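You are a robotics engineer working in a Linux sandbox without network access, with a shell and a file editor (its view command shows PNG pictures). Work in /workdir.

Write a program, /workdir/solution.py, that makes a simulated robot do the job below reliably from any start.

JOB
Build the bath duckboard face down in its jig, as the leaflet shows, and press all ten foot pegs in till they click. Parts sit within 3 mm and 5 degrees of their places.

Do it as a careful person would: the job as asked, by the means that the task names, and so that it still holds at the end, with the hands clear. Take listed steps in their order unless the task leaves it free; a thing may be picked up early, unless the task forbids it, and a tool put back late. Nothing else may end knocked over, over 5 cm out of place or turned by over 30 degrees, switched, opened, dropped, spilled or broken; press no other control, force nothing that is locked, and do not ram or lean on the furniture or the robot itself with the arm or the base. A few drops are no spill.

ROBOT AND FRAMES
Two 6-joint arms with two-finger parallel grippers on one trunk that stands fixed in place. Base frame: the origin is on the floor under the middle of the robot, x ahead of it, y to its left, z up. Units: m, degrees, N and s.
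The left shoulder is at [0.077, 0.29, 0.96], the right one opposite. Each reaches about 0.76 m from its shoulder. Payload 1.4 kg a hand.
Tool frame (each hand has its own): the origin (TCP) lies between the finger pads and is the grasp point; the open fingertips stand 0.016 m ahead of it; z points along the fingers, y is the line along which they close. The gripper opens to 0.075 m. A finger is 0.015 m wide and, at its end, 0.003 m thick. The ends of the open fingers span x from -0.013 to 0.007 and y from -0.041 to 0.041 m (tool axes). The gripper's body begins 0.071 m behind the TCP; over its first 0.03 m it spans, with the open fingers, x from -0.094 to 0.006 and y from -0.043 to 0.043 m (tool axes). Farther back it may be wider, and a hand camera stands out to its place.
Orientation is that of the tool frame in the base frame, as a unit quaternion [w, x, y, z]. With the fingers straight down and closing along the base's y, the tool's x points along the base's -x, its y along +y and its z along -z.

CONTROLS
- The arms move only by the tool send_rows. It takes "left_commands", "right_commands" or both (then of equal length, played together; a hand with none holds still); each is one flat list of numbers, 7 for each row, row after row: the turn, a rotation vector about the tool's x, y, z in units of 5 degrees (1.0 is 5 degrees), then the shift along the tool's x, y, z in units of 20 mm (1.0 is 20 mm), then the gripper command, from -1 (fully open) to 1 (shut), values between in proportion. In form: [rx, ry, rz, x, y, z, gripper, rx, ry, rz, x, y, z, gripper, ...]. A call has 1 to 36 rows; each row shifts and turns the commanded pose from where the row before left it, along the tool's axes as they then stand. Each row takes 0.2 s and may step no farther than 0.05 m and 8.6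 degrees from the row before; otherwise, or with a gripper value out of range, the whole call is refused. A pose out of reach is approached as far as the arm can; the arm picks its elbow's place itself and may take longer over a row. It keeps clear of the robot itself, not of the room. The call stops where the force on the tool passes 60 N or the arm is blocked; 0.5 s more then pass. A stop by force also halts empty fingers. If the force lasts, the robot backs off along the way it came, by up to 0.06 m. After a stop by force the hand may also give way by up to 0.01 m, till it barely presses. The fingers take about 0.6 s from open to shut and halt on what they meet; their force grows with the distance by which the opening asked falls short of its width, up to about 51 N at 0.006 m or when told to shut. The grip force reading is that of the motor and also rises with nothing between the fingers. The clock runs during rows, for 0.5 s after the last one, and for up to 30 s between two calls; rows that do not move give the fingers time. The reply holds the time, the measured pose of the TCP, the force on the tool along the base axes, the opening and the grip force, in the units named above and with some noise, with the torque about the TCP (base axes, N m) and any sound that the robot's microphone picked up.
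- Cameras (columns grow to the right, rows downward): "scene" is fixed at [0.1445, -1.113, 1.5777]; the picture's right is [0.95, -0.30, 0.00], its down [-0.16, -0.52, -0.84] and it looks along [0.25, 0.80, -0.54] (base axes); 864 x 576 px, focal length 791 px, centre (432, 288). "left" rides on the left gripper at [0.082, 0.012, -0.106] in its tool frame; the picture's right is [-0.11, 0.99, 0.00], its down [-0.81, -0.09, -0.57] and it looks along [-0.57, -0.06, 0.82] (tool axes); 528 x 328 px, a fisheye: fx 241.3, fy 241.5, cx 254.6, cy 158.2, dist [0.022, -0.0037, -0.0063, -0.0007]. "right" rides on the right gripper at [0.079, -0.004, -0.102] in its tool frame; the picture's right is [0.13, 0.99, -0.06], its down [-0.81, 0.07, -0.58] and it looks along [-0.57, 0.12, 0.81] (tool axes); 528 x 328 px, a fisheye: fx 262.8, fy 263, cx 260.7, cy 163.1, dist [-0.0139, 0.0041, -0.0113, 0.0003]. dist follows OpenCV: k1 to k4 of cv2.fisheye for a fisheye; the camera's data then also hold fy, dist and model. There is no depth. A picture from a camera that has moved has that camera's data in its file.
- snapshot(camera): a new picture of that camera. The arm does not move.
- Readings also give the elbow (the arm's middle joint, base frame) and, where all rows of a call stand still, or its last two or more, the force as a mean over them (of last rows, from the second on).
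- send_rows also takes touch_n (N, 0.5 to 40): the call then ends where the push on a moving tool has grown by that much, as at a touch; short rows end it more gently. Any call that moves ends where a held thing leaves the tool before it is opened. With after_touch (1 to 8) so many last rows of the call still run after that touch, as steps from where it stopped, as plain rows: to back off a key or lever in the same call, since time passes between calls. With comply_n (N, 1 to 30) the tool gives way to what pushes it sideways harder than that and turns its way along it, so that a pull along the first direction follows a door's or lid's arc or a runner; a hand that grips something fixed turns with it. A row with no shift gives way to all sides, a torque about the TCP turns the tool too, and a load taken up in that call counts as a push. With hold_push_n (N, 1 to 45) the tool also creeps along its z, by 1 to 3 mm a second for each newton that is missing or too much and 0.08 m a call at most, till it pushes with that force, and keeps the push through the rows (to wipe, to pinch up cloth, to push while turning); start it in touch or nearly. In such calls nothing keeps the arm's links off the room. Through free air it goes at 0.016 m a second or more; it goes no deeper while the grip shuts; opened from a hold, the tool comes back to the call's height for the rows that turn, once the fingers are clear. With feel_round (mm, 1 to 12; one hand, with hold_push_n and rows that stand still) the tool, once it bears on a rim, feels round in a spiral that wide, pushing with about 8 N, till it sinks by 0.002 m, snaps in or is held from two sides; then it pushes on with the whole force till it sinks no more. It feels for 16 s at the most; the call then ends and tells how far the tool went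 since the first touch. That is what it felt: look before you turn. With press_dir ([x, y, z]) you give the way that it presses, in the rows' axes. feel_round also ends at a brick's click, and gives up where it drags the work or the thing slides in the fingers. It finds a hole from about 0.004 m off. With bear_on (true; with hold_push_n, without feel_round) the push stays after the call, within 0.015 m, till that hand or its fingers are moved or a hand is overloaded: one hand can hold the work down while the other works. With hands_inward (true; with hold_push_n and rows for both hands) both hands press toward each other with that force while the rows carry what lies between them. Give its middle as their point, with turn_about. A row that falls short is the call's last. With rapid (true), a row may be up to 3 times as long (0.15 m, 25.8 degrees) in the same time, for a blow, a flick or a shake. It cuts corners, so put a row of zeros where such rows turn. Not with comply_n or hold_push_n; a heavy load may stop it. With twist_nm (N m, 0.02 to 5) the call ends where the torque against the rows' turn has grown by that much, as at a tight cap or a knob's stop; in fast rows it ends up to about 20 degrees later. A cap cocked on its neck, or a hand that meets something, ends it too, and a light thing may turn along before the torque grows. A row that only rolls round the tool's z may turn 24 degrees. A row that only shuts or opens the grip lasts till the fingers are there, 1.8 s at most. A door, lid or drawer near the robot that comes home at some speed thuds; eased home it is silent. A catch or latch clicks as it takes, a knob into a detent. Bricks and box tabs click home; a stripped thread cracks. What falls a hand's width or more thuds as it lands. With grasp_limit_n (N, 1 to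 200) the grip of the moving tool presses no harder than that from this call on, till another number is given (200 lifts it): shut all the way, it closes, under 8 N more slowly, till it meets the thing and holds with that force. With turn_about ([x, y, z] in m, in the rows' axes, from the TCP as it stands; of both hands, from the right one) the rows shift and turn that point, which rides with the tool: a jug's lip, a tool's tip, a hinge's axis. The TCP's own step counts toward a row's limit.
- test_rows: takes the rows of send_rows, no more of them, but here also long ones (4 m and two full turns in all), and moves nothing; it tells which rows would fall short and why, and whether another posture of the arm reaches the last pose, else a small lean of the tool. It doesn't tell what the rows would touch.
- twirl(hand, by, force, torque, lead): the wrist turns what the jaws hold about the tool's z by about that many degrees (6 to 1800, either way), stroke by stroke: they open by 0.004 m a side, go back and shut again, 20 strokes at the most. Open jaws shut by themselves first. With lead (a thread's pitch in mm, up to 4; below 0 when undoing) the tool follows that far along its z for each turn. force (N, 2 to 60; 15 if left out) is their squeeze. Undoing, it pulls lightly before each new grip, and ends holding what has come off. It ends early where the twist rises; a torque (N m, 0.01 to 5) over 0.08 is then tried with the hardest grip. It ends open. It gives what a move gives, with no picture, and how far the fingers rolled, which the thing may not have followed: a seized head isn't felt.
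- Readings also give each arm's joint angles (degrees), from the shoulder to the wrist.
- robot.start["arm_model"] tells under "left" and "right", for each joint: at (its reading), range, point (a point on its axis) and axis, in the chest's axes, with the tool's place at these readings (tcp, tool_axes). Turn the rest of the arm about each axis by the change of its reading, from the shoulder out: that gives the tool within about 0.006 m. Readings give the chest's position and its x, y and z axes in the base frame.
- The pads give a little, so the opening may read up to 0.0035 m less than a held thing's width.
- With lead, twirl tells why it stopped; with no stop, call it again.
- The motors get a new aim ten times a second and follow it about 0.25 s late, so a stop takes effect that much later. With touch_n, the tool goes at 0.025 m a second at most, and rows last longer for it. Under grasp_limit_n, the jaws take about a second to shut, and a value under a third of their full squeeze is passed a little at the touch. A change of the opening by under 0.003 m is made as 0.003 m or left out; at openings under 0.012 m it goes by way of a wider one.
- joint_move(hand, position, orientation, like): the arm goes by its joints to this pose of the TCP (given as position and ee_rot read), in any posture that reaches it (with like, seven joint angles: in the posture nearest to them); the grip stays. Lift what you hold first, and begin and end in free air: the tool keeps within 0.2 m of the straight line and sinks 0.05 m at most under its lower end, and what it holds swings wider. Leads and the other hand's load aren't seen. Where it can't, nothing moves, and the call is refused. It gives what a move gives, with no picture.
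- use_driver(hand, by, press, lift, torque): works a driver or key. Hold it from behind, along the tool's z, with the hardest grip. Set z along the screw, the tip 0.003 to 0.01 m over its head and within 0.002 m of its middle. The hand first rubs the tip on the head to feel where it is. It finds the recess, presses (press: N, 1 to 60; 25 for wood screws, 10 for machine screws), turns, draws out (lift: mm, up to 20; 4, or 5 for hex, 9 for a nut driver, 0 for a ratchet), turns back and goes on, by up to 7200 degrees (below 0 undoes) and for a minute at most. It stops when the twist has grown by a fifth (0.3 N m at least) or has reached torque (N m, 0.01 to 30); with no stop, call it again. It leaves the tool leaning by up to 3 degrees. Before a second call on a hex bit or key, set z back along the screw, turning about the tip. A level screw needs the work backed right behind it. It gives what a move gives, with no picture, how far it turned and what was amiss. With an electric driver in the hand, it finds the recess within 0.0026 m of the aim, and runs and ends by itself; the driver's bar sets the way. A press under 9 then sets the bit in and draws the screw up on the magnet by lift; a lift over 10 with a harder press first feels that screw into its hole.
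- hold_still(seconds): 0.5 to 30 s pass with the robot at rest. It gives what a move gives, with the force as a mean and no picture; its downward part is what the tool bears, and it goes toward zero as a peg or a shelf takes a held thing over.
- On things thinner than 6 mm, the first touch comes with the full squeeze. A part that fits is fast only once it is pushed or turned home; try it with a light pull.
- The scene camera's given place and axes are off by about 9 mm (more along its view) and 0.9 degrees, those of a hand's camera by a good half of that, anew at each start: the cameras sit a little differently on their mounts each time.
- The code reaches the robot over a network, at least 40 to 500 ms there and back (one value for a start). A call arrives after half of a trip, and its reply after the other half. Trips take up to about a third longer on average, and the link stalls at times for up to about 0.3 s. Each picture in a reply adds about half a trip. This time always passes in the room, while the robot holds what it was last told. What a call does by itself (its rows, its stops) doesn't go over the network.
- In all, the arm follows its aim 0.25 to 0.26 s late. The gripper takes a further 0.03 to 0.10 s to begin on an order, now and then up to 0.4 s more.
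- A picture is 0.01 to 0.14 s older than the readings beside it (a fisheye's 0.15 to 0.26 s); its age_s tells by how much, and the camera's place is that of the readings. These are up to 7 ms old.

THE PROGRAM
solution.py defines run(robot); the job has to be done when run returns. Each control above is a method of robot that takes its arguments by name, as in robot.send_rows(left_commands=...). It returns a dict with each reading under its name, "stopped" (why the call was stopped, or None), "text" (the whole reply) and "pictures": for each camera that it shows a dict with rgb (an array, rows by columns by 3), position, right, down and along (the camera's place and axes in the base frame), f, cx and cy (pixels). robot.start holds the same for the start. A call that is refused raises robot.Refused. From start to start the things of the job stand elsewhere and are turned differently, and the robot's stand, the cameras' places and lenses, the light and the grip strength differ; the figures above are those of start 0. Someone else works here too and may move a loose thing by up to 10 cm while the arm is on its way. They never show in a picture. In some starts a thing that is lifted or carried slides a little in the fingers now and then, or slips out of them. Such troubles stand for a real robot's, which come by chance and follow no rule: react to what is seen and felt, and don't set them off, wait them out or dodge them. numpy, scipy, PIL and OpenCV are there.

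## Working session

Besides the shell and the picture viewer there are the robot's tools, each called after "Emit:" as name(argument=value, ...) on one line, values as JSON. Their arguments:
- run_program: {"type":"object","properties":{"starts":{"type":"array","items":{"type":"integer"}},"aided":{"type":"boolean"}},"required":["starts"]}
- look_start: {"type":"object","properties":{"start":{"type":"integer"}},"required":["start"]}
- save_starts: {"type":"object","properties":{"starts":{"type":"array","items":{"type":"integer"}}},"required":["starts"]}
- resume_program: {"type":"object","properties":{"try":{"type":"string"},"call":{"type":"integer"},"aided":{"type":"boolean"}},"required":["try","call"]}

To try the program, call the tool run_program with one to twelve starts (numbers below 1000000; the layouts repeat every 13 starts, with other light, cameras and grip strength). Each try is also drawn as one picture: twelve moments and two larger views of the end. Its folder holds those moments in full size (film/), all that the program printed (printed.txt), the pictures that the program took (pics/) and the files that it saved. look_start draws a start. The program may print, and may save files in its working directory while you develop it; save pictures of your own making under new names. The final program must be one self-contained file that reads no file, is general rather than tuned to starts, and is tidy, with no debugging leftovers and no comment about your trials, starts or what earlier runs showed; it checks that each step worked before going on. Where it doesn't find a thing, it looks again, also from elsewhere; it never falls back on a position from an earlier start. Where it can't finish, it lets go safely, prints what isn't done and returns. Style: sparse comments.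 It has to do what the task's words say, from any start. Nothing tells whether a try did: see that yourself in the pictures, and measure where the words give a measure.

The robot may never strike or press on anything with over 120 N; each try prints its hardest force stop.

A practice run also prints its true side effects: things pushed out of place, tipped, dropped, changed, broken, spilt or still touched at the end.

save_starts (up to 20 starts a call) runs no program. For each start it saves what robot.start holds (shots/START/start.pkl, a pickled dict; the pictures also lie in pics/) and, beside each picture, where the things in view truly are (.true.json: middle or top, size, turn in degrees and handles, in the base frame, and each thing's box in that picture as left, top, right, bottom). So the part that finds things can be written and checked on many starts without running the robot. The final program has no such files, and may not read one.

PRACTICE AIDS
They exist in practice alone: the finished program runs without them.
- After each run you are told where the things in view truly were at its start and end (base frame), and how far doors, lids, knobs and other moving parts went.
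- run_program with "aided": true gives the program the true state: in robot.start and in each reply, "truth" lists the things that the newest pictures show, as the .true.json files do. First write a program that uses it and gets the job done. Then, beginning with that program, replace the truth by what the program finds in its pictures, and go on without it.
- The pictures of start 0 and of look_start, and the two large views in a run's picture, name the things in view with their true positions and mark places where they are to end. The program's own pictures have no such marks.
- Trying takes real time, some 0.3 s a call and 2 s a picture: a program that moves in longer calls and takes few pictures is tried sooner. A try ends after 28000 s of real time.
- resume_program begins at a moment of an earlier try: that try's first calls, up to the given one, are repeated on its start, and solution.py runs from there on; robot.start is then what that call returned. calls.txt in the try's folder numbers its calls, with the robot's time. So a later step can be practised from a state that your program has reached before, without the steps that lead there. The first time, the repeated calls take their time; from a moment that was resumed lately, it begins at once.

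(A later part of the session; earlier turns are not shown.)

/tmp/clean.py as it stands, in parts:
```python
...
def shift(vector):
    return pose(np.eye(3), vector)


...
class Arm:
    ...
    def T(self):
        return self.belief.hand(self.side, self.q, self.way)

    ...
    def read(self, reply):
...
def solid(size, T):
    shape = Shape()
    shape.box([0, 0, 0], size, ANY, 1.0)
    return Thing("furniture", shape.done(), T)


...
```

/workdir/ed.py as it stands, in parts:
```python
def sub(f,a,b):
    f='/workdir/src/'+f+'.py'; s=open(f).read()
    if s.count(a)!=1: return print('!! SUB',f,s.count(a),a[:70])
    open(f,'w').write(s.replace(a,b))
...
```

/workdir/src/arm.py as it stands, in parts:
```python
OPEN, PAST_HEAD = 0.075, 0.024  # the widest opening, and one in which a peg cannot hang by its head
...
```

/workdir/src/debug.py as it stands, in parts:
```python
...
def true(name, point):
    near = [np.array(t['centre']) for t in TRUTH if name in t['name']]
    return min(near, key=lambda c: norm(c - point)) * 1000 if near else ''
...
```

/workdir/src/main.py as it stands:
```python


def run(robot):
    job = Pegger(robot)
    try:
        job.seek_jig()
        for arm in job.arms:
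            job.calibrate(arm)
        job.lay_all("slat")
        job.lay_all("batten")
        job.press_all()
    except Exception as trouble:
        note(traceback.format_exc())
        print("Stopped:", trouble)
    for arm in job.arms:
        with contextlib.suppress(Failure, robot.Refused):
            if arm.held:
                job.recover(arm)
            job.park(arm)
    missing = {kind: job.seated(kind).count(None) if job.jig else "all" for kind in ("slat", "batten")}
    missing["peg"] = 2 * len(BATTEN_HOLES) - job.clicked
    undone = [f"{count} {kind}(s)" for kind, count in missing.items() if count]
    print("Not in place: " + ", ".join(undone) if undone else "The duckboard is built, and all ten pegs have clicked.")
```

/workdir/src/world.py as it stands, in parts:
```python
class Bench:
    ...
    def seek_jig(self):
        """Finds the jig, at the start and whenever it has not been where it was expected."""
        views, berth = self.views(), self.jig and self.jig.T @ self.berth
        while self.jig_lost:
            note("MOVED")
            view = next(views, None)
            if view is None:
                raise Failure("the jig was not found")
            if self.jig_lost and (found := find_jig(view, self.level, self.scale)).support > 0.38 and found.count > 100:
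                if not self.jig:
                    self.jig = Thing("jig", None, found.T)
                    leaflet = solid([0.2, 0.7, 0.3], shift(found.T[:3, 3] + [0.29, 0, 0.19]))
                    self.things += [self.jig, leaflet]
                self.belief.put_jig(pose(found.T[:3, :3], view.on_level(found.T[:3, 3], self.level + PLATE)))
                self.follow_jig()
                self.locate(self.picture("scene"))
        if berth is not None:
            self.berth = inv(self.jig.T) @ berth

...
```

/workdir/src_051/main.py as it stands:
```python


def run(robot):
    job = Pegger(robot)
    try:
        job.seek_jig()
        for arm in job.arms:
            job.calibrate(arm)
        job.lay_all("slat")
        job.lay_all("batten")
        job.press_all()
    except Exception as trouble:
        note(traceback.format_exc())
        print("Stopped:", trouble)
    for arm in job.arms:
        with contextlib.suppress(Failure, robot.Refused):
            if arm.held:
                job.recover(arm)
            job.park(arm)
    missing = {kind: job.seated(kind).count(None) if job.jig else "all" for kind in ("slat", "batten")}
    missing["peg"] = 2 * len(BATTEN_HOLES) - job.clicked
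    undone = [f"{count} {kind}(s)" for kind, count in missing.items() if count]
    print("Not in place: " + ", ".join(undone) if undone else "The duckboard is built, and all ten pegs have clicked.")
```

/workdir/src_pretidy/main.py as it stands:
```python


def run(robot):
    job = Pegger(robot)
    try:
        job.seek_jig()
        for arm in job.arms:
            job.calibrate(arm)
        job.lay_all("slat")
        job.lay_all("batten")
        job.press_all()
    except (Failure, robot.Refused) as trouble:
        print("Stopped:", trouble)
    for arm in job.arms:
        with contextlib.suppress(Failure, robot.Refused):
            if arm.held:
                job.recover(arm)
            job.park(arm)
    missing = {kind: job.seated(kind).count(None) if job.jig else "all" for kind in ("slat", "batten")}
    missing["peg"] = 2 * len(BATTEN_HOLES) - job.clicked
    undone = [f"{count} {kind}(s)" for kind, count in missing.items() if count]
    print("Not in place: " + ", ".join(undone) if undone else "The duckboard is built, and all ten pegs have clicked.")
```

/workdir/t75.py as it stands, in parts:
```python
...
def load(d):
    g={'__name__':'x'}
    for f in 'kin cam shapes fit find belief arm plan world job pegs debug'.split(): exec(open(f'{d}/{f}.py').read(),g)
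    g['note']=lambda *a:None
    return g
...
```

```bash
cd /workdir && cat src/job.py
```

```text
Carry = collections.namedtuple("Carry", "cost grasp rest arm bar")
GRIPPED, SLIPPED = [1.5, 3, 1.5, 2, 2, 2], [4, 10, 2, 6, 1, 4]
LEAD = np.array([0.03, 0.03, 0.03, 0.005, 0.005, 0.005])


def bar_grasps(flip, tilt, along):
    return tips_at(tool_axes(flip, tilt), np.outer(along, [1, 0, 0]), -0.011, 0)


def on_edge(bar, roll):
    """A bar's poses, in its own frame, when it is rolled up on one long edge."""
    _, half, height = bar.shape.boxes[0, 3:] * [1, 1, 2]
    rise = half * np.abs(np.sin(roll)) + height * (np.cos(roll) - 1)
    return pose(about(0, roll), np.stack([0 * roll, -0.7 * height * np.sin(roll), rise], -1))


def flank(bar):
    """The frame of the face that a quarter turn toward the right way up brings to the top."""
    _, half, depth = bar.shape.boxes[0, 3:]
    return pose(about(0, -np.pi / 2), [0, half, -depth])


class Builder(Bench):
    """Lays the slats and battens."""

    def __init__(self, robot):
        super().__init__(robot)
        self.snags = []

    def seats(self, kind):
        s = self.scale
        if kind == "slat":
            return [self.jig.T @ shift(s * np.array([0, k * PITCH, SLAT[2]])) for k in range(-2, 3)]
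        top = SLAT[2] + BATTEN[2] - NOTCH
        return [self.jig.T @ pose(about(2, np.pi / 2), s * np.array([k * SPAN, 0, top])) for k in (-1, 1)]

    def seated(self, kind):
        """The bar that lies in each seat, or None."""
        def sits(bar, seat):
            T = inv(seat) @ bar.T
            height = T[2, 3] + 0.1 * abs(T[2, 0])
            return not bar.face and norm(T[:2, 3]) < 0.003 and height < 0.0026 and abs(T[1, 0]) < 0.03
        return [next((bar for bar in self.all_of(kind) if sits(bar, seat)), None) for seat in self.seats(kind)]

    def loose(self, kind):
        return [bar for bar in self.all_of(kind) if bar not in self.seated(kind)]

    def add_bar(self, bar):
        sunk = self.in_jig(bar) and bar.place[2] < self.seats(bar.kind)[0][2, 3] - 0.012
        known = any(same_bar(bar.T, other.T) for other in self.all_of("slat", "batten"))
        if self.lacking(bar.kind) and bar.place[0] < 0.72 and not sunk and not known:
            note("found", bar.kind, bar.place * 1000, yaw_of(bar.T) / DEG, bar.face, bar.support)
            self.things.append(bar)

    def note_bars(self, view):
        heights = self.level + np.array([0.013] if view.dist is None else [0.013, 0.035])
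        for kind, found in find_bars(view, self.scale, heights):
            bar = Thing(kind, bar_shape(self.scale, kind), found.T)
            if view.dist is None and self.in_jig(bar):
                bar.T[:3, 3] = view.on_level(bar.place, self.seats(kind)[0][2, 3] + 0.006)
            self.add_bar(bar)

    def note_block(self, view):
        found = find_block(view.without(self.lumps_of("jig", "slat")), self.level, self.scale)
        note("block", found.support, found.count, found.T[:3, 3] * 1000, yaw_of(found.T) / DEG)
        if found.support > 0.68 and found.count > 32:
            top = view.on_level(found.T[:3, 3], self.level + BLOCK[2] * self.scale)
            T = pose(about(2, wrap(yaw_of(found.T), np.pi)), top)
            self.forget(self.all_of("block"))
            self.things.append(Thing("block", drilled_shape(self.scale, BLOCK, []), T))

    def lacking(self, kind):
        return len(self.all_of(kind)) < len(self.seats(kind))

    def plain_bar(self, view, kind, least, tried=()):
        """A missing bar that shows no holes in this view and lies where none of the tried ones does, or None."""
        if self.lacking(kind):
            known = self.lumps_of(kind, "batten", "block") + [lump for bar in tried for lump in bar.lumps()]
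            found, face = find_plain_bar(view, kind, self.scale, self.level + 0.02, known)
            note("plain", kind, face, found.support, found.T[:3, 3] * 1000, yaw_of(found.T) / DEG)
            if found.support > least and 0.2 < found.T[0, 3] < 0.72:
                return Thing(kind, bar_shape(self.scale, kind, face), found.T, face, found.support)
        return None

    def inspect_bar(self, bar):
        """Looks down on what seems to be a bar; notes those with holes, and returns one without or None."""
        with contextlib.suppress(Failure):
            view = self.look_at(self.nearest(bar.place), bar.place, 0.27, wrap(yaw_of(bar.T) + np.pi / 2, np.pi))
            self.note_bars(view)
            return self.plain_bar(view, bar.kind, 0.72)

    def look_over(self, bars, spread):
        """Makes sure from above how some bars lie, and forgets those that are not there."""
        for _ in range(3):
            if not bars:
                return
            middle = np.mean([bar.place for bar in bars], 0)
            view = self.look_at(min(self.arms, key=lambda arm: norm(arm.T[:3, 3] - middle)), middle, 0.22)
            shown = [bar for bar in bars if len(trace(view, bar.shape, bar.T)[0]) > 35]
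            for bar in shown:
                if not self.refit(view, bar, spread, 0.5):
                    self.forget([bar])
                self.see_face(view, bar)
            bars = [bar for bar in bars if bar not in shown]

    def survey(self, kind):
        """Finds the loose bars anew. A doubtful one without holes counts only if too few others turn up anywhere."""
        self.forget(self.loose("slat") + self.loose("batten"))
        hints, suspects = [], []
        for number, view in enumerate(self.views()):
            self.note_bars(view)
            if not self.all_of("block"):
                self.note_block(view)
            if hint := self.plain_bar(view, kind, 0.55, hints):
                hints.append(hint)
                suspects += filter(None, [self.inspect_bar(hint)])
                if suspects and suspects[-1].support > 0.95 + 0.02 * self.snags_at(suspects[-1].T):
                    self.add_bar(suspects.pop())
            if not self.lacking(kind) and (self.all_of("block") or number > 8):
                break
        for bar in sorted(suspects, key=lambda bar: 0.05 * self.snags_at(bar.T) - bar.support):
            urgent = not self.loose(kind) or norm(bar.place - self.jig.place) < 0.09
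            if urgent and np.isfinite(self.best_carry(bar, bar.T, bar.T, [0]).cost):
                self.add_bar(bar)
        if self.lacking(kind) and not self.loose(kind):
            raise Failure(f"no {kind} was found")
        with contextlib.suppress(Failure):
            self.look_over([bar for bar in self.loose(kind) if self.in_jig(bar)], [3, 1, 1.5, 5, 5, 6])

    def snags_at(self, T):
        return sum(norm(T[:3, 3] - spot) < 0.03 for spot in self.snags)

    def reluctance(self, T, keys):
        """Costs that grow with each failure at a place, and differ by key so that something else is tried."""
        snags = self.snags_at(T)
        return snags * (snags + 0.75 + 0.75 * np.sin(1000 * snags * keys))

    def plan_carry(self, arm, bar, start, seat, rolls, lean):
        """The best way from a pose to a seat, with the tool in the bar's frame and the bar in the seat's."""
        width, floor = 2 * bar.shape.boxes[0, 4], self.level - MAT - 0.002
        flip, tilt, along, end, roll = choices([0, np.pi], np.arange(-25, 46, 5) * DEG, np.arange(-0.08, 0.081, 0.01),
                                               [0, np.pi], np.array(rolls) * DEG)
        holds, rests = bar_grasps(flip, tilt, along), spin(end) @ on_edge(bar, roll)
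        grasps = shift(-0.006 * abs(lean) * UP) @ on_edge(bar, lean) @ holds
        takes, puts = start @ grasps, seat @ rests @ holds
        costs = (strain(arm, takes) + strain(arm, puts) + (np.abs(along) / 0.04 - 1.25 * bool(bar.face)) ** 2
                 + (tilt / (30 * DEG)) ** 2 + (np.maximum(tilt / DEG - 35, 0) / 8) ** 2 + np.abs(roll) / (4 * DEG)
                 + abs(lean) / DEG + self.reluctance(start, flip + 50 * along))
        best, cost = cheapest(costs, lambda some: crowding(self.gap(takes[some], width + 0.006, [bar], floor))
                              + crowding(self.gap(puts[some], width + 0.003, [bar], floor)))
        return Carry(cost, grasps[best or 0], rests[best or 0], arm, bar)

    def best_carry(self, bar, start, seat, rolls=range(-24, 25, 4)):
        """The better arm's carry; the hand leans sideways only to a bar that it cannot reach otherwise."""
        for leans in ([0], [-8, 8], [-16, 16]):
            carries = [self.plan_carry(arm, bar, start, seat, rolls, lean * DEG) for arm in self.arms for lean in leans]
            best = min(carries, key=lambda carry: carry.cost)
            if np.isfinite(best.cost):
                break
        return best

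    def lay_bys(self, bar):
        """Poses for a bar on the free table between the arms."""
        spots = [pose(about(2, yaw * DEG), [x, y, self.level - MAT])
                 for x, y, yaw in itertools.product((0.33, 0.28), (0.0, 0.1, -0.1), (90, 70, 110))]
        balls = np.c_[np.linspace(-0.12, 0.12, 13), np.zeros((13, 2)), np.full(13, 0.035)]
        others = [thing for thing in self.things if thing is not bar]
        return [shift(2 * bar.shape.boxes[0, 5] * UP) @ T for T in spots if clearance(T, balls, others, 0) > 0]

    def approach(self, arm, bar, grasp):
        """Stops above a bar and makes sure of its place, and of which face is up."""
        width = 2 * bar.shape.boxes[0, 4]
        arm.opening = max(np.arange(0.018, 0.005, -0.002) + width,
                          key=lambda opening: min(self.gap(bar.T @ grasp, opening, [bar], 0), (opening - width) / 2))
        self.travel(arm, shift(0.033 * UP) @ bar.T @ grasp)
        least = 0.6 if self.snags_at(bar.T) > 1 else 0.76
        for _ in range(3):
            view = self.look(arm)
            if not (self.refit(view, bar, [3, 1.5, 2, 5, 5, 4], 0.8)
                    or self.refit(view, bar, [8, 3, 3, 8, 8, 6], least, 3000)):
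                raise Failure("it is not where it was")
            if norm((bar.T @ grasp - arm.T)[:2, 3]) < 0.004 and norm(six(inv(arm.T) @ bar.T @ grasp)[:3]) < 3 * DEG:
                break
            arm.settle(shift(0.025 * UP) @ bar.T @ grasp)
        self.see_face(view, bar)

    def see_face(self, view, bar):
        if bar.face != 1:
            bar.face = 2 * int(upside_down(view, bar.kind, bar.T, self.scale))
            bar.shape = bar_shape(self.scale, bar.kind, bar.face)

    def take_bar(self, arm, bar, grasp):
        arm.glide(bar.T @ shift(0.016 * UP) @ grasp, bar.T @ grasp)
        note("at grasp", six(inv(bar.T @ grasp) @ arm.T) * U6, "open", arm.opening * 1000)
        arm.grip(0)
        note("closed", arm.width * 1000, 2000 * bar.shape.boxes[0, 4])
        if not -0.006 < arm.width - 2 * bar.shape.boxes[0, 4] < 0.003:
            raise Failure("the fingers did not close on it")
        arm.held, arm.hold = bar, inv(arm.T) @ bar.T @ on_edge(bar, np.arctan(grasp[2, 1] / grasp[1, 1]))

    def plan_handover(self, giver, taker, gripped):
        """Where one hand is to hold a bar out, and the other's grasp on it."""
        back, balls = shift(-0.06 * UP), hand_balls(0.05)
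        along = gripped[0, 3] - np.copysign([0.09, 0.11], gripped[0, 3])
        grasps = bar_grasps(*choices([0, np.pi], np.arange(-15, 31, 15) * DEG, along))
        apart = np.array([(norm(apply(grasp, balls[:, :3])[:, None] - apply(gripped, balls[:, :3]), axis=2)
                           - balls[:, 3] - balls[:, 3:]).min() for grasp in grasps])
        k, yaw, roll, x, y = choices(np.flatnonzero(apart > 0.02), np.arange(0, 360, 15) * DEG,
                                     np.arange(-90, 91, 15) * DEG, [0.36, 0.42], [-0.08, 0, 0.08])
        shows = pose(about(2, yaw) @ about(0, roll), np.c_[x, y, 0 * x + self.level + 0.15])
        hands = [(arm, shows @ grasp @ step) for arm, grasp in ((giver, gripped), (taker, grasps[k]))
                 for step in (np.eye(4), back)]
        costs = sum(strain(arm, poses, 0) + 0.15 * (arm.motors(poses)[:, 4:] ** 2).sum(1) for arm, poses in hands)
        costs += (4 * grasps[:, 2, 0] ** 2 + (grasps[:, 0, 3] / 0.07) ** 2 + crowding(apart, 0.07))[k]
        best, _ = cheapest(costs, lambda some: sum(crowding(self.gap(poses[some], OPEN) - 0.02, 0.02)
                                                   for _, poses in hands))
        if best is None:
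            raise Failure("it cannot be passed to the other hand")
        note("handover", k[best], apart * 1000, np.array([yaw[best], roll[best]]) / DEG, x[best], y[best], *[arm.motors(poses[best]) / DEG for arm, poses in hands[::2]])
        return shows[best] @ gripped, grasps[k[best]]

    def turn_over(self, giver, bar):
        """Gives a bar that lay on a wrong face a quarter turn, by passing it to the other hand."""
        taker = self.other(giver)
        self.see_held(giver, GRIPPED, SLIPPED)
        offer, grasp = self.plan_handover(giver, taker, inv(giver.hold @ flank(bar)))
        self.travel(giver, offer)
        face = bar.face - 1
        turned = Thing(bar.kind, bar_shape(self.scale, bar.kind, face), giver.T @ giver.hold @ flank(bar), face)
        self.things[self.things.index(bar)], taker.opening = turned, 0.055
        try:
            self.travel(taker, turned.T @ shift(0.05 * UP) @ grasp)
            self.refit(self.look(taker), turned, [3, 3, 3, 4, 4, 4], 0.5)
            self.take_bar(taker, turned, grasp)
        finally:
            spare = giver if taker.held else taker
            spare.held = None
            spare.grip(0.05)
            spare.glide(spare.T @ shift(-0.06 * UP), pace=0.01, fade=False)
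        self.lay_aside(taker)

    def lay_aside(self, arm):
        spots = [T @ spin(end) for T in self.lay_bys(arm.held) for end in (0, np.pi)]
        if not spots:
            raise Failure("there is no room to lay it down")
        self.set_down(arm, min(spots, key=lambda T: strain(arm, T @ inv(arm.hold))))

    def set_down(self, arm, T):
        self.travel(arm, shift(0.035 * UP) @ T @ inv(arm.hold))
        arm.glide(shift(-0.002 * UP) @ T @ inv(arm.hold))
        arm.held.T, arm.held = T, None
        arm.grip(arm.width + 0.008)
        arm.glide(arm.T @ shift(-0.025 * UP), fade=False)
        self.let_go(arm, 0)

    def seat_bar(self, arm, bar, index, rest):
        def goal(height):
            return shift(height * UP) @ self.seats(bar.kind)[index] @ rest

        def miss():
            self.belief.loosen_jig(0.0003)
            self.see_held(arm, [0.3, 1, 0.3, 1, 0.5, 1], SLIPPED)
            note("miss", six(inv(goal(0)) @ bar.T) * U6)
            return six(inv(goal(0)) @ bar.T)

        def line_up():
            for _ in range(3):
                arm.settle(goal(0.011) @ inv(arm.hold))
                if 0.1 * abs(miss()[2]) + norm((bar.T - goal(0))[:2, 3]) < 0.002:
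                    return

        def sinks_in():
            # A command far below a bar that is held up would shove it outward, so the command keeps near it.
            lead, height = np.zeros(6), -0.002
            for push in (0, 1.5, 1.5, 1.5, 2.5):
                arm.glide(goal(height - 0.003) @ nudge(lead) @ inv(arm.hold), pace=0.002, push=push)
                error, height = miss(), (bar.T - goal(0))[2, 3]
                if height + max(0.1 * abs(error[1]), 0.0012) < 0.0035:
                    return True
                lead = np.clip(0.6 * lead - error * [0, 0.7, 1.3, 1.3, 1.3, 0], -LEAD, LEAD)
            return False

        for _ in self.till_jig_shows():
            self.travel(arm, goal(0.03) @ inv(arm.hold))
            self.see_held(arm, GRIPPED, SLIPPED)
        for _ in range(3):
            line_up()
            if sinks_in():
                break
        if bar.kind == "slat" and abs(rest[2, 1]) > 0.1:
            # Drawn against the stop at its lower edge, a slat that stands aslant drops in whole.
            arm.glide(goal(0) @ shift([0, -0.018 * rest[2, 1], 0]) @ inv(arm.hold), pace=0.002, push=1.5)
        self.let_go(arm)
        view, left = self.look(arm), bar.T
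        bar.T = self.seats(bar.kind)[index] @ spin(yaw_of(rest))
        if not self.refit(view, bar, [1.5, 1, 1, 2, 2, 2], 0.68):
            bar.T = left
            raise Failure("it does not lie in its seat")
        note("LEFT", six(inv(self.seats(bar.kind)[index]) @ bar.T @ pose(about(2, yaw_of(rest)), np.zeros(3))) * U6)

    def recover(self, arm):
        """Puts down what the hand still holds, if need be right where it is, and draws the hand back."""
        if arm.held and arm.width > 0.003:
            with contextlib.suppress(Failure):
                arm.rise(0.03)
                return self.lay_aside(arm)
        with contextlib.suppress(Failure):
            if arm.held and arm.width > 0.003:
                corners = np.concatenate(Thing("load", arm.held.shape, arm.T @ arm.hold).lumps())
                arm.rise(min(self.level - corners[:, 2].min(), 0))
        with contextlib.suppress(Failure):
            self.let_go(arm, 0.012)

    def next_carry(self, kind):
        """The carry to do next, and its seat's number or else the pose of a lay-by."""
        seats, bars = self.seats(kind), self.loose(kind)
        empty = [k for k, bar in enumerate(self.seated(kind)) if not bar]
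        index = max(empty, key=lambda k: seats[k][0, 3])
        astray = [bar for bar in bars if self.in_jig(bar)]
        if astray:
            bars = [max(astray, key=lambda bar: bar.place[2])]
            index = min(empty, key=lambda k: norm(seats[k][:3, 3] - bars[0].place))
        options = [(self.best_carry(bar, bar.T, bar.T, [0]), 0, index) for bar in bars if bar.face]
        options += [(self.best_carry(bar, bar.T, seats[index]), 0, index) for bar in bars if not bar.face]
        if min(carry.cost for carry, _, _ in options) > 4:
            options += [(self.best_carry(bar, bar.T, T, [0]), 3 + self.best_carry(bar, T, seats[index]).cost, T)
                        for bar in bars for T in self.lay_bys(bar)[:3]]
        carry, onward, goal = min(options, key=lambda option: option[0].cost + option[1])
        note("plan", kind, index, carry.arm.side, carry.cost, onward, "tilt", -np.arcsin(carry.grasp[2, 0]) / DEG, "along", carry.grasp[0, 3], "roll", np.arccos(carry.rest[2, 2]) / DEG, "face", carry.bar.face)
        if not np.isfinite(carry.cost + onward):
            raise Failure(f"no {kind} is within reach")
        return carry, goal

    def move_bar(self, carry, goal):
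        _, grasp, rest, arm, bar = carry
        source, face = bar.place, bar.face
        try:
            self.approach(arm, bar, grasp)
            if bar.face != face or bar in self.seated(bar.kind):
                return
            self.take_bar(arm, bar, grasp)
            arm.rise(0.035)
            if bar.face:
                self.turn_over(arm, bar)
            elif isinstance(goal, int):
                self.seat_bar(arm, bar, goal, rest)
            else:
                self.set_down(arm, goal @ rest)
        except Failure as trouble:
            note("FAILED", trouble, arm.width * 1000)
            self.snags.append(source)
            self.recover(self.other(arm) if self.other(arm).held else arm)
            raise

    def plan_slide(self, goal, width):
        """The arm that best slides the jig to a pose, and its grasp across a pair of the jig's posts."""
        x, y, yaw, tilt, low = choices([-SPAN, SPAN], [-POSTS[1], POSTS[1]], [-np.pi / 2, np.pi / 2],
                                       np.arange(-20, 41, 10) * DEG, [0.007, 0.015])
        grasps = tips_at(tool_axes(yaw, tilt), self.scale * np.c_[x, y, 0 * x], low, 0)
        costs = np.array([strain(arm, self.jig.T @ grasps) + strain(arm, goal @ grasps) for arm in self.arms])
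        costs += (tilt / (30 * DEG)) ** 2 + 300 * low + crowding(self.gap(self.jig.T @ grasps, width + 0.008))
        side, best = np.unravel_index(costs.argmin(), costs.shape)
        note("slide", costs.min(), side, x[best], y[best], tilt[best] / DEG, low[best] * 1000, six(self.berth) * U6)
        if not np.isfinite(costs.min()):
            raise Failure("the jig is out of reach")
        return self.arms[side], grasps[best]

    def slide_jig(self, goal):
        width = (2 * POSTS[0] + POST[0]) * self.scale
        arm, grasp = self.plan_slide(goal, width)
        arm.opening, target = width + 0.016, goal @ grasp
        self.travel(arm, shift(0.04 * UP) @ self.jig.T @ grasp)
        self.look(arm)
        try:
            arm.glide(shift(0.02 * UP) @ self.jig.T @ grasp, self.jig.T @ grasp)
            arm.grip(0)
            note("closed", arm.width * 1000, width * 1000)
            if abs(arm.width - width) < 0.006:
                arm.glide(target)
                note("slid", six(inv(target) @ arm.T) * U6)
                arm.glide(shift((target - arm.T)[:3, 3] * [1, 1, 0]) @ target)
                note("slid", six(inv(target) @ arm.T) * U6)
                arm.glide(arm.T, fade=False)
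        finally:
            self.jig_lost = True
            self.let_go(arm, 0.016)

    def restore_jig(self):
        """Makes sure of the jig's place, and slides it back if it has been moved away."""
        self.seek_jig()
        for _ in range(2):
            if 0.025 < norm(self.berth[:2, 3]) < 0.14:
                with contextlib.suppress(Failure):
                    self.slide_jig(self.jig.T @ shift(-self.berth[2, 3] * UP) @ self.berth)
                self.seek_jig()
                note("berth", six(self.berth) * U6)
        self.berth = np.eye(4)

    def all_seated(self, kind):
        self.look_over(self.seated(kind), [0.3, 0.2, 0.5, 1.5, 1.5, 0.3])
        return all(self.seated(kind))

    def lay_all(self, kind):
        for _ in range(20 + 4 * len(self.seats(kind))):
            self.restore_jig()
            if not all(self.seated(kind)) and not self.loose(kind):
                self.survey(kind)
                continue
            try:
                if not all(self.seated(kind)):
                    self.move_bar(*self.next_carry(kind))
                elif self.all_seated(kind):
                    checkpoint(self, kind)
                    return
            except Failure:
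                self.forget(self.loose(kind))
        raise Failure(f"not every {kind} is seated")
```

```bash
cd /workdir && cat src/arm.py src/plan.py && cat final.py
```

```text
OPEN, PAST_HEAD = 0.075, 0.024  # the widest opening, and one in which a peg cannot hang by its head
STIFFNESS = np.array([80, 80, 80, 10, 10, 10])
DITHER = np.array([0.52, 0.85, -0.72, 0.6, -0.55, 0.4]) * DEG
FRICTION = np.array([0.25, 1.0, 0.45, 0.35, 0.5, 0.3]) * DEG
FADE = np.linspace(2.5, 0.9, 10)
LONGEST_LEAD, WIDEST_LEAD = 0.22, 37 * DEG  # a call that ends farther from its command counts as blocked
PADS = np.array([0.001, 0, 0.011])


class Failure(Exception):
    """A step did not work out."""


class Arm:
    """Moves one arm by true poses. A fading dither frees its joints from their friction."""

    def __init__(self, robot, side, belief):
        self.robot, self.side, self.belief = robot, side, belief
        self.q, self.bias, self.way = np.zeros(6), np.zeros(6), np.zeros(6)
        self.read(robot.start)
        self.aim = forward(side, self.q)
        self.opening, self.goal = OPEN, self.q
        self.held, self.hold, self.adrift, self.clicks = None, None, False, 0

    @property
    def T(self):
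        return self.belief.hand(self.side, self.q, self.way)

    def motors(self, T):
        return self.belief.motors(self.side, T)

    def read(self, reply):
        angles = np.delete(reply[self.side + "_joint angles"], 2) - [0, 0, 0, 0, 90, 0]
        q = angles * DEG * ([-1, 1, 1, 1, 1, -1] if self.side == "left" else [1, 1, 1, 1, -1, 1])
        T, turn = forward(self.side, q), Rotation.from_quat(np.roll(reply[self.side + "_ee_rot"], -1))
        error = np.r_[reply[self.side + "_position"] - T[:3, 3], rotvec(turn.as_matrix() @ T[:3, :3].T), np.zeros(6)]
        weight = np.repeat([8, 1, 1.3], [3, 3, 6])
        q += np.linalg.lstsq(np.r_[jacobian(self.side, q), np.eye(6)] * weight[:, None], error * weight, rcond=None)[0]
        self.belief.moved(self.side, np.abs(q - self.q).max())
        self.q, self.width, self.reply = q, reply[self.side + "_grip_width"], reply

    def send(self, commands, **options):
        """Plays joint commands as rows."""
        rows = []
        for q in commands:
            goal = forward(self.side, np.clip(q, LOWEST - 2 * DEG, HIGHEST + 2 * DEG))
            step = six(inv(self.aim) @ goal)
            for left in range(int(max(norm(step[:3]) / (8.4 * DEG), norm(step[3:]) / 0.048)) + 1, 0, -1):
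                step = six(inv(self.aim) @ goal) / left
                self.aim = self.aim @ nudge(step)
                rows.append([*step[:3] / (5 * DEG), *step[3:] / 0.02, 1 - 2 * self.opening / OPEN])
        for first in range(0, len(rows), 36):
            options[self.side + "_commands"] = np.ravel(rows[first:first + 36]).tolist()
            self.read(self.robot.send_rows(**options))
            self.clicks += any(sound in self.reply["text"].partition("heard")[2] for sound in ("snap", "click"))
            if self.reply["stopped"]:
                note("STOP", self.reply["stopped"])
                self.aim, self.goal, self.adrift = forward(self.side, self.q), self.q, True
                raise Failure(self.reply["stopped"])
            if "out of reach" in self.reply["text"]:
                self.resync()
                raise Failure("a pose was out of reach")

    def resync(self):
        """Makes the commanded pose, which a stop leaves in doubt, a known one again."""
        T = self.aim = forward(self.side, self.q)
        with contextlib.suppress(self.robot.Refused):
            self.read(self.robot.joint_move(hand=self.side, position=T[:3, 3].tolist(),
                                            orientation=np.roll(Rotation.from_matrix(T[:3, :3]).as_quat(), 1).tolist()))
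        self.goal, self.bias, self.adrift = self.q, np.zeros(6), False

    def follow(self, path, shake=0.0, fade=True, load=0.0):
        """Runs along motor angles, with a dither on the way and one that fades at the end."""
        sizes = np.r_[np.full(len(path), shake), FADE if fade else [], 0]
        path = np.r_[path, [path[-1]] * (len(sizes) - len(path))]
        self.goal = path[-1]
        self.send(path - self.bias + load + np.outer(sizes * (-1) ** np.arange(len(sizes))[::-1], DITHER))
        self.way = np.tanh((self.goal + load - self.q) / (0.3 * DEG)) * (not fade)

    def line(self, poses, pace):
        start, path = self.belief.hand(self.side, self.goal), []
        for T in poses:
            step = six(inv(start) @ T)
            count = int(max(norm(step[3:]), 0.15 * norm(step[:3])) / pace) + 1
            path += [start @ nudge(step * k / count) for k in range(1, count + 1)]
            start = T
        return self.motors(np.array(path))

    def glide(self, *poses, pace=0.004, fade=True, push=0.0):
        """Goes through poses in straight lines, bearing down by push newtons."""
        self.follow(self.line(poses, pace), 1.9, fade, -push * jacobian(self.side, self.q)[2] / STIFFNESS)

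    def slide(self, T, pace=0.003):
        """Goes straight without a dither, the commands ahead by the joints' friction."""
        path = self.line([T], pace)
        self.way, self.goal = np.tanh((path[-1] - self.goal) / (0.15 * DEG)), path[-1]
        self.send(path - self.bias + FRICTION * self.way)

    def learn(self, gain):
        """In free air, takes note of how far the joints hang off their commands."""
        self.bias = np.clip(self.bias + gain * np.clip(self.q - self.goal, -DEG, DEG), -2 * DEG, 2 * DEG)

    def settle(self, T):
        self.glide(T, pace=0.006)
        self.learn(0.3)

    def rise(self, height, pace=0.006):
        self.goal = self.q
        self.glide(self.T, shift(height * UP) @ self.T, pace=pace, fade=False)

    def lift(self, height):
        self.goal = self.q
        self.slide(shift(height * UP) @ self.T, 0.005)

    def bear(self, poses, forces, shake=0.0):
        """Presses down by each force for one row, at one pose or at one for each."""
        path = self.motors(poses) + np.zeros((len(forces), 1))
        J = np.array([jacobian(self.side, q, PADS)[:3] for q in path])
        leads = -np.c_[forces] * J[:, 2] / STIFFNESS
        sizes = np.maximum(norm(J @ leads[..., None], axis=1) / LONGEST_LEAD,
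                           leads[:, 1:4].sum(1, keepdims=True) / WIDEST_LEAD)
        dither = np.outer(shake * (-1) ** np.arange(len(forces)), DITHER)
        self.goal = path[-1]
        hard, eased = path + leads / np.maximum(sizes / 1.45, 1), path + leads / np.maximum(sizes, 1)
        self.send(np.r_[hard + dither, eased[-1:]] - self.bias)

    def grip(self, opening):
        self.opening = opening
        self.send([inverse(self.side, self.aim)] * (2 if opening else 5), grasp_limit_n=200)


class Thing:
    def __init__(self, kind, shape, T, face=0, support=1.0):
        self.kind, self.shape, self.T, self.face, self.support = kind, shape, T, face, support
        self.doubt, self.sure = None, True

    @property
    def place(self):
        return self.T[:3, 3]

    def lumps(self):
        """Short convex pieces that together cover it."""
        pieces = []
        for box in self.shape.boxes:
            count = int(box[3] / 0.012) + 1
            pieces += [apply(self.T, box[:3] + box[3:] * ([2 * k + 1 - count, 0, 0] + CORNERS) / [count, 1, 1])
                       for k in range(count)]
        return pieces


def solid(size, T):
    shape = Shape()
    shape.box([0, 0, 0], size, ANY, 1.0)
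    return Thing("furniture", shape.done(), T)


def hand_balls(width):
    """Points (tool frame) with radii that outline the hand, its camera and its wrist."""
    balls = []
    for z in (16, 12, 7, 2, -4, -11, -20, -30, -41, -52):
        back, thick = np.interp(-z, [-16, 11, 52], [-6, -30, -68]), np.interp(-z, [-16, 11, 52], [3, 7.7, 24.5])
        for x, y in itertools.product(np.linspace(7, back, 3 if z > 5 else 5), (0, thick)):
            balls += [[x, side * (500 * width + y), z, 0 if z > 0 else 2] for side in (-1, 1)]
    balls += [[x, y, -73, 7] for x in (-92, -45, 4) for y in np.linspace(-45, 45, 7)]
    balls += [[79, y, -120, 22] for y in (-6, 14)] + [[40, 0, -135, 12], [-44, 0, -120, 45], [-44, 0, -190, 50]]
    return np.array(balls) / 1000


def clearance(poses, balls, things, floor):
    """Least distance of the balls from the things and the floor, for each pose."""
    points = apply(poses, balls[:, :3])
    gaps = np.minimum(points[..., 2] - floor, 0.1)
    for thing in things:
        local = apply(inv(thing.T), points)
        near = (np.abs(local) < (np.abs(thing.shape.boxes[:, :3]) + thing.shape.boxes[:, 3:]).max(0) + 0.07).all(-1)
        gaps[near] = np.minimum(gaps[near], thing.shape.distance(local[near]))
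    return (gaps - balls[:, 3]).min(-1, initial=0.1)


def strain(arm, poses, lift=0.04):
    """A cost that grows near the joints' limits, at these poses and just above them."""
    room = np.inf
    for q in (arm.motors(poses), arm.motors(shift(lift * UP) @ poses)):
        room = np.minimum(room, np.minimum(q - LOWEST, HIGHEST - q))
    cost = (np.maximum(1 - room / (np.array([10, 10, 22, 10, 15, 15]) * DEG), 0) ** 2).sum(-1)
    return np.where(room.min(-1) > 1.5 * DEG, 2 * cost, np.inf)


def crowding(gap, wanted=0.003):
    return np.where(gap > -0.0015, 3 * np.maximum(1 - gap / wanted, 0) ** 2, np.inf)


def cheapest(costs, extra):
    """Index and cost of the best choice; the dear extra cost is worked out only as far as needed."""
    order = np.argsort(costs)[:np.isfinite(costs).sum()]
    best, least = None, np.inf
    for first in range(0, min(len(order), 3000), 100):
        some = order[first:first + 100]
        if costs[some[0]] >= least:
            break
        total = costs[some] + extra(some)
        if total.min() < least:
            best, least = some[total.argmin()], total.min()
    return best, least


def choices(*axes):
    return [axis.ravel() for axis in np.meshgrid(*axes, indexing="ij")]


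def fingertips(width):
    return np.array([[x, side * width / 2, 0.016] for x in (-0.005, 0.007) for side in (-1, 1)])


def tips_at(R, middle, lowest, width):
    """Tool poses with the pads' ends over a point and the lowest fingertip corner at a height."""
    T = pose(R, middle - R @ PADS)
    T[..., 2, 3] = lowest - (R[..., 2, :] @ fingertips(width).T).min(-1)
    return T
# final.py [out]: clean build without notes; reports unused names and long lines
import ast,re,sys,collections
parts='kin cam shapes fit find belief arm plan world job pegs main'.split()
text=''.join(open(f'src/{p}.py').read() for p in parts)
text=''.join(l for l in text.splitlines(True) if not re.match(r'\s*(note|keep|checkpoint)\(',l) and l.strip()!='above = miss()')
text=text.replace('except Failure as trouble:','except Failure:')
tree=ast.parse(text); lines=text.split('\n')
for f in ast.walk(tree):
    if isinstance(f,ast.FunctionDef):
        names=[n for n in ast.walk(f) if isinstance(n,ast.Name)]
        used={n.id for n in names if isinstance(n.ctx,ast.Load)}
        for n in names:
            if n.id not in used and n.id!='_':
                if n.id=='cost': lines[n.lineno-1]=lines[n.lineno-1].replace('best, cost =','best, _ ='); lines[n.lineno]=re.sub(r'^   ( +lambda)',r'\1',lines[n.lineno])
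                else: print('unused local',f.name,n.id)
        for a in f.args.args:
            if a.arg not in used and a.arg!='self': print('unused arg',f.name,a.arg)
text='\n'.join(lines); tree=ast.parse(text)
loads=collections.Counter([n.id for n in ast.walk(tree) if isinstance(n,ast.Name) and isinstance(n.ctx,ast.Load)]+[n.attr for n in ast.walk(tree) if isinstance(n,ast.Attribute) and isinstance(n.ctx,ast.Load)])
defs=[n.name for n in ast.walk(tree) if isinstance(n,(ast.FunctionDef,ast.ClassDef))]+[n.id for s in tree.body if isinstance(s,ast.Assign) for t in s.targets for n in ast.walk(t) if isinstance(n,ast.Name)]+[n.attr for n in ast.walk(tree) if isinstance(n,ast.Attribute) and isinstance(n.ctx,ast.Store)]+[a.asname or a.name for s in tree.body if isinstance(s,(ast.Import,ast.ImportFrom)) for a in s.names]
print('unused',{d for d in defs if not loads[d]}-{'run','__init__'})
import builtins
stored={n.id for n in ast.walk(tree) if isinstance(n,ast.Name) and not isinstance(n.ctx,ast.Load)}|{n.arg for n in ast.walk(tree) if isinstance(n,ast.arg)}|set(defs)|{n.name for n in ast.walk(tree) if isinstance(n,ast.ExceptHandler)}
print('undefined',{n.id for n in ast.walk(tree) if isinstance(n,ast.Name)}-stored-set(dir(builtins)))
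print(len(lines),'lines; over 120:',sum(len(l)>120 for l in lines),'over 130:',sum(len(l)>130 for l in lines))
open(sys.argv[1] if len(sys.argv)>1 else 'solution.py','w').write(text)
```

```bash
cd /workdir && ls shots | head -30; ls shots/0 shots/0/pics; python - <<'E'
import json,glob,numpy as np
d=json.load(open(glob.glob('shots/0/pics/*scene*.true.json')[0]))
print(type(d)); 
items=d if isinstance(d,list) else d.get('things',d)
for t in items: print({k:v for k,v in t.items() if k!='box'} if isinstance(t,dict) else t)
E
```

```text
0
1
10
1000
11
12
123456
13
14
15
16
17
18
19
2
2001
3
3002
4
40003
5
50004
6
600005
654321
7
700006
8
800007
9
shots/0:
pics
start.pkl

shots/0/pics:
000_left.json
000_left.png
000_left.true.json
000_right.json
000_right.png
000_right.true.json
000_scene.json
000_scene.png
000_scene.true.json
<class 'dict'>
{'name': 'duckboard jig', 'centre': [0.567, 0.061, 0.767], 'size': [0.262, 0.233, 0.03], 'yaw': -85.0, 'tilt': 0, 'foot_top_z': [0.752, 0.782]}
{'name': 'cypress slat', 'centre': [0.37, 0.131, 0.751], 'size': [0.233, 0.031, 0.014], 'yaw': -92.0, 'tilt': 0, 'foot_top_z': [0.744, 0.758]}
{'name': 'cypress slat', 'centre': [0.555, 0.273, 0.759], 'size': [0.233, 0.031, 0.014], 'yaw': 180.0, 'tilt': 0, 'foot_top_z': [0.752, 0.766]}
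{'name': 'cypress slat', 'centre': [0.533, 0.326, 0.759], 'size': [0.233, 0.031, 0.014], 'yaw': 177.0, 'tilt': 0, 'foot_top_z': [0.752, 0.766]}
{'name': 'cypress slat', 'centre': [0.528, 0.405, 0.759], 'size': [0.233, 0.031, 0.014], 'yaw': -180.0, 'tilt': 0, 'foot_top_z': [0.752, 0.766]}
{'name': 'cypress slat', 'centre': [0.534, 0.454, 0.759], 'size': [0.233, 0.031, 0.014], 'yaw': -178.0, 'tilt': 0, 'foot_top_z': [0.752, 0.766]}
{'name': 'notched batten', 'centre': [0.54, -0.126, 0.761], 'size': [0.023, 0.218, 0.017], 'yaw': 86.0, 'tilt': 0, 'foot_top_z': [0.752, 0.77]}
{'name': 'notched batten', 'centre': [0.46, -0.178, 0.761], 'size': [0.023, 0.218, 0.017], 'yaw': -88.0, 'tilt': 0, 'foot_top_z': [0.752, 0.77]}
{'name': 'foot peg', 'centre': [0.464, -0.247, 0.772], 'size': [0.017, 0.017, 0.031], 'yaw': -90.0, 'tilt': 0, 'foot_top_z': [0.756, 0.787]}
{'name': 'foot peg', 'centre': [0.466, -0.292, 0.772], 'size': [0.017, 0.017, 0.031], 'yaw': 45.0, 'tilt': 0, 'foot_top_z': [0.756, 0.787]}
{'name': 'foot peg', 'centre': [0.467, -0.338, 0.772], 'size': [0.017, 0.017, 0.031], 'yaw': -88.0, 'tilt': 0, 'foot_top_z': [0.756, 0.787]}
{'name': 'foot peg', 'centre': [0.509, -0.245, 0.772], 'size': [0.017, 0.017, 0.031], 'yaw': 10.0, 'tilt': 0, 'foot_top_z': [0.756, 0.787]}
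{'name': 'foot peg', 'centre': [0.51, -0.291, 0.772], 'size': [0.017, 0.017, 0.031], 'yaw': -132.0, 'tilt': 0, 'foot_top_z': [0.756, 0.787]}
{'name': 'foot peg', 'centre': [0.512, -0.336, 0.772], 'size': [0.017, 0.017, 0.031], 'yaw': 178.0, 'tilt': 0, 'foot_top_z': [0.756, 0.787]}
{'name': 'foot peg', 'centre': [0.664, -0.231, 0.76], 'size': [0.017, 0.017, 0.031], 'yaw': 121.0, 'tilt': 90, 'foot_top_z': [0.752, 0.769]}
{'name': 'foot peg', 'centre': [0.629, -0.313, 0.76], 'size': [0.017, 0.017, 0.031], 'yaw': -98.0, 'tilt': 90, 'foot_top_z': [0.752, 0.769]}
```

```bash
cd /workdir && cat > e13.py <<'E'
from ed import *
sub('world','leaflet = solid([0.2, 0.7, 0.3], shift(found.T[:3, 3] + [0.29, 0, 0.19]))','leaflet = solid([0.2, 0.5, 0.3], shift(found.T[:3, 3] + [0.29, 0.07, 0.19]))  # behind the jig')
E
python e13.py && python final.py /tmp/clean.py && ./build.sh src/main.py
python -c "import ast;ast.parse(open('solution.py').read())"; df -h /workdir | tail -1
```

```text
unused set()
undefined set()
2155 lines; over 120: 0 over 130: 0
/dev/vda        252G   14G   68G  17% /
```

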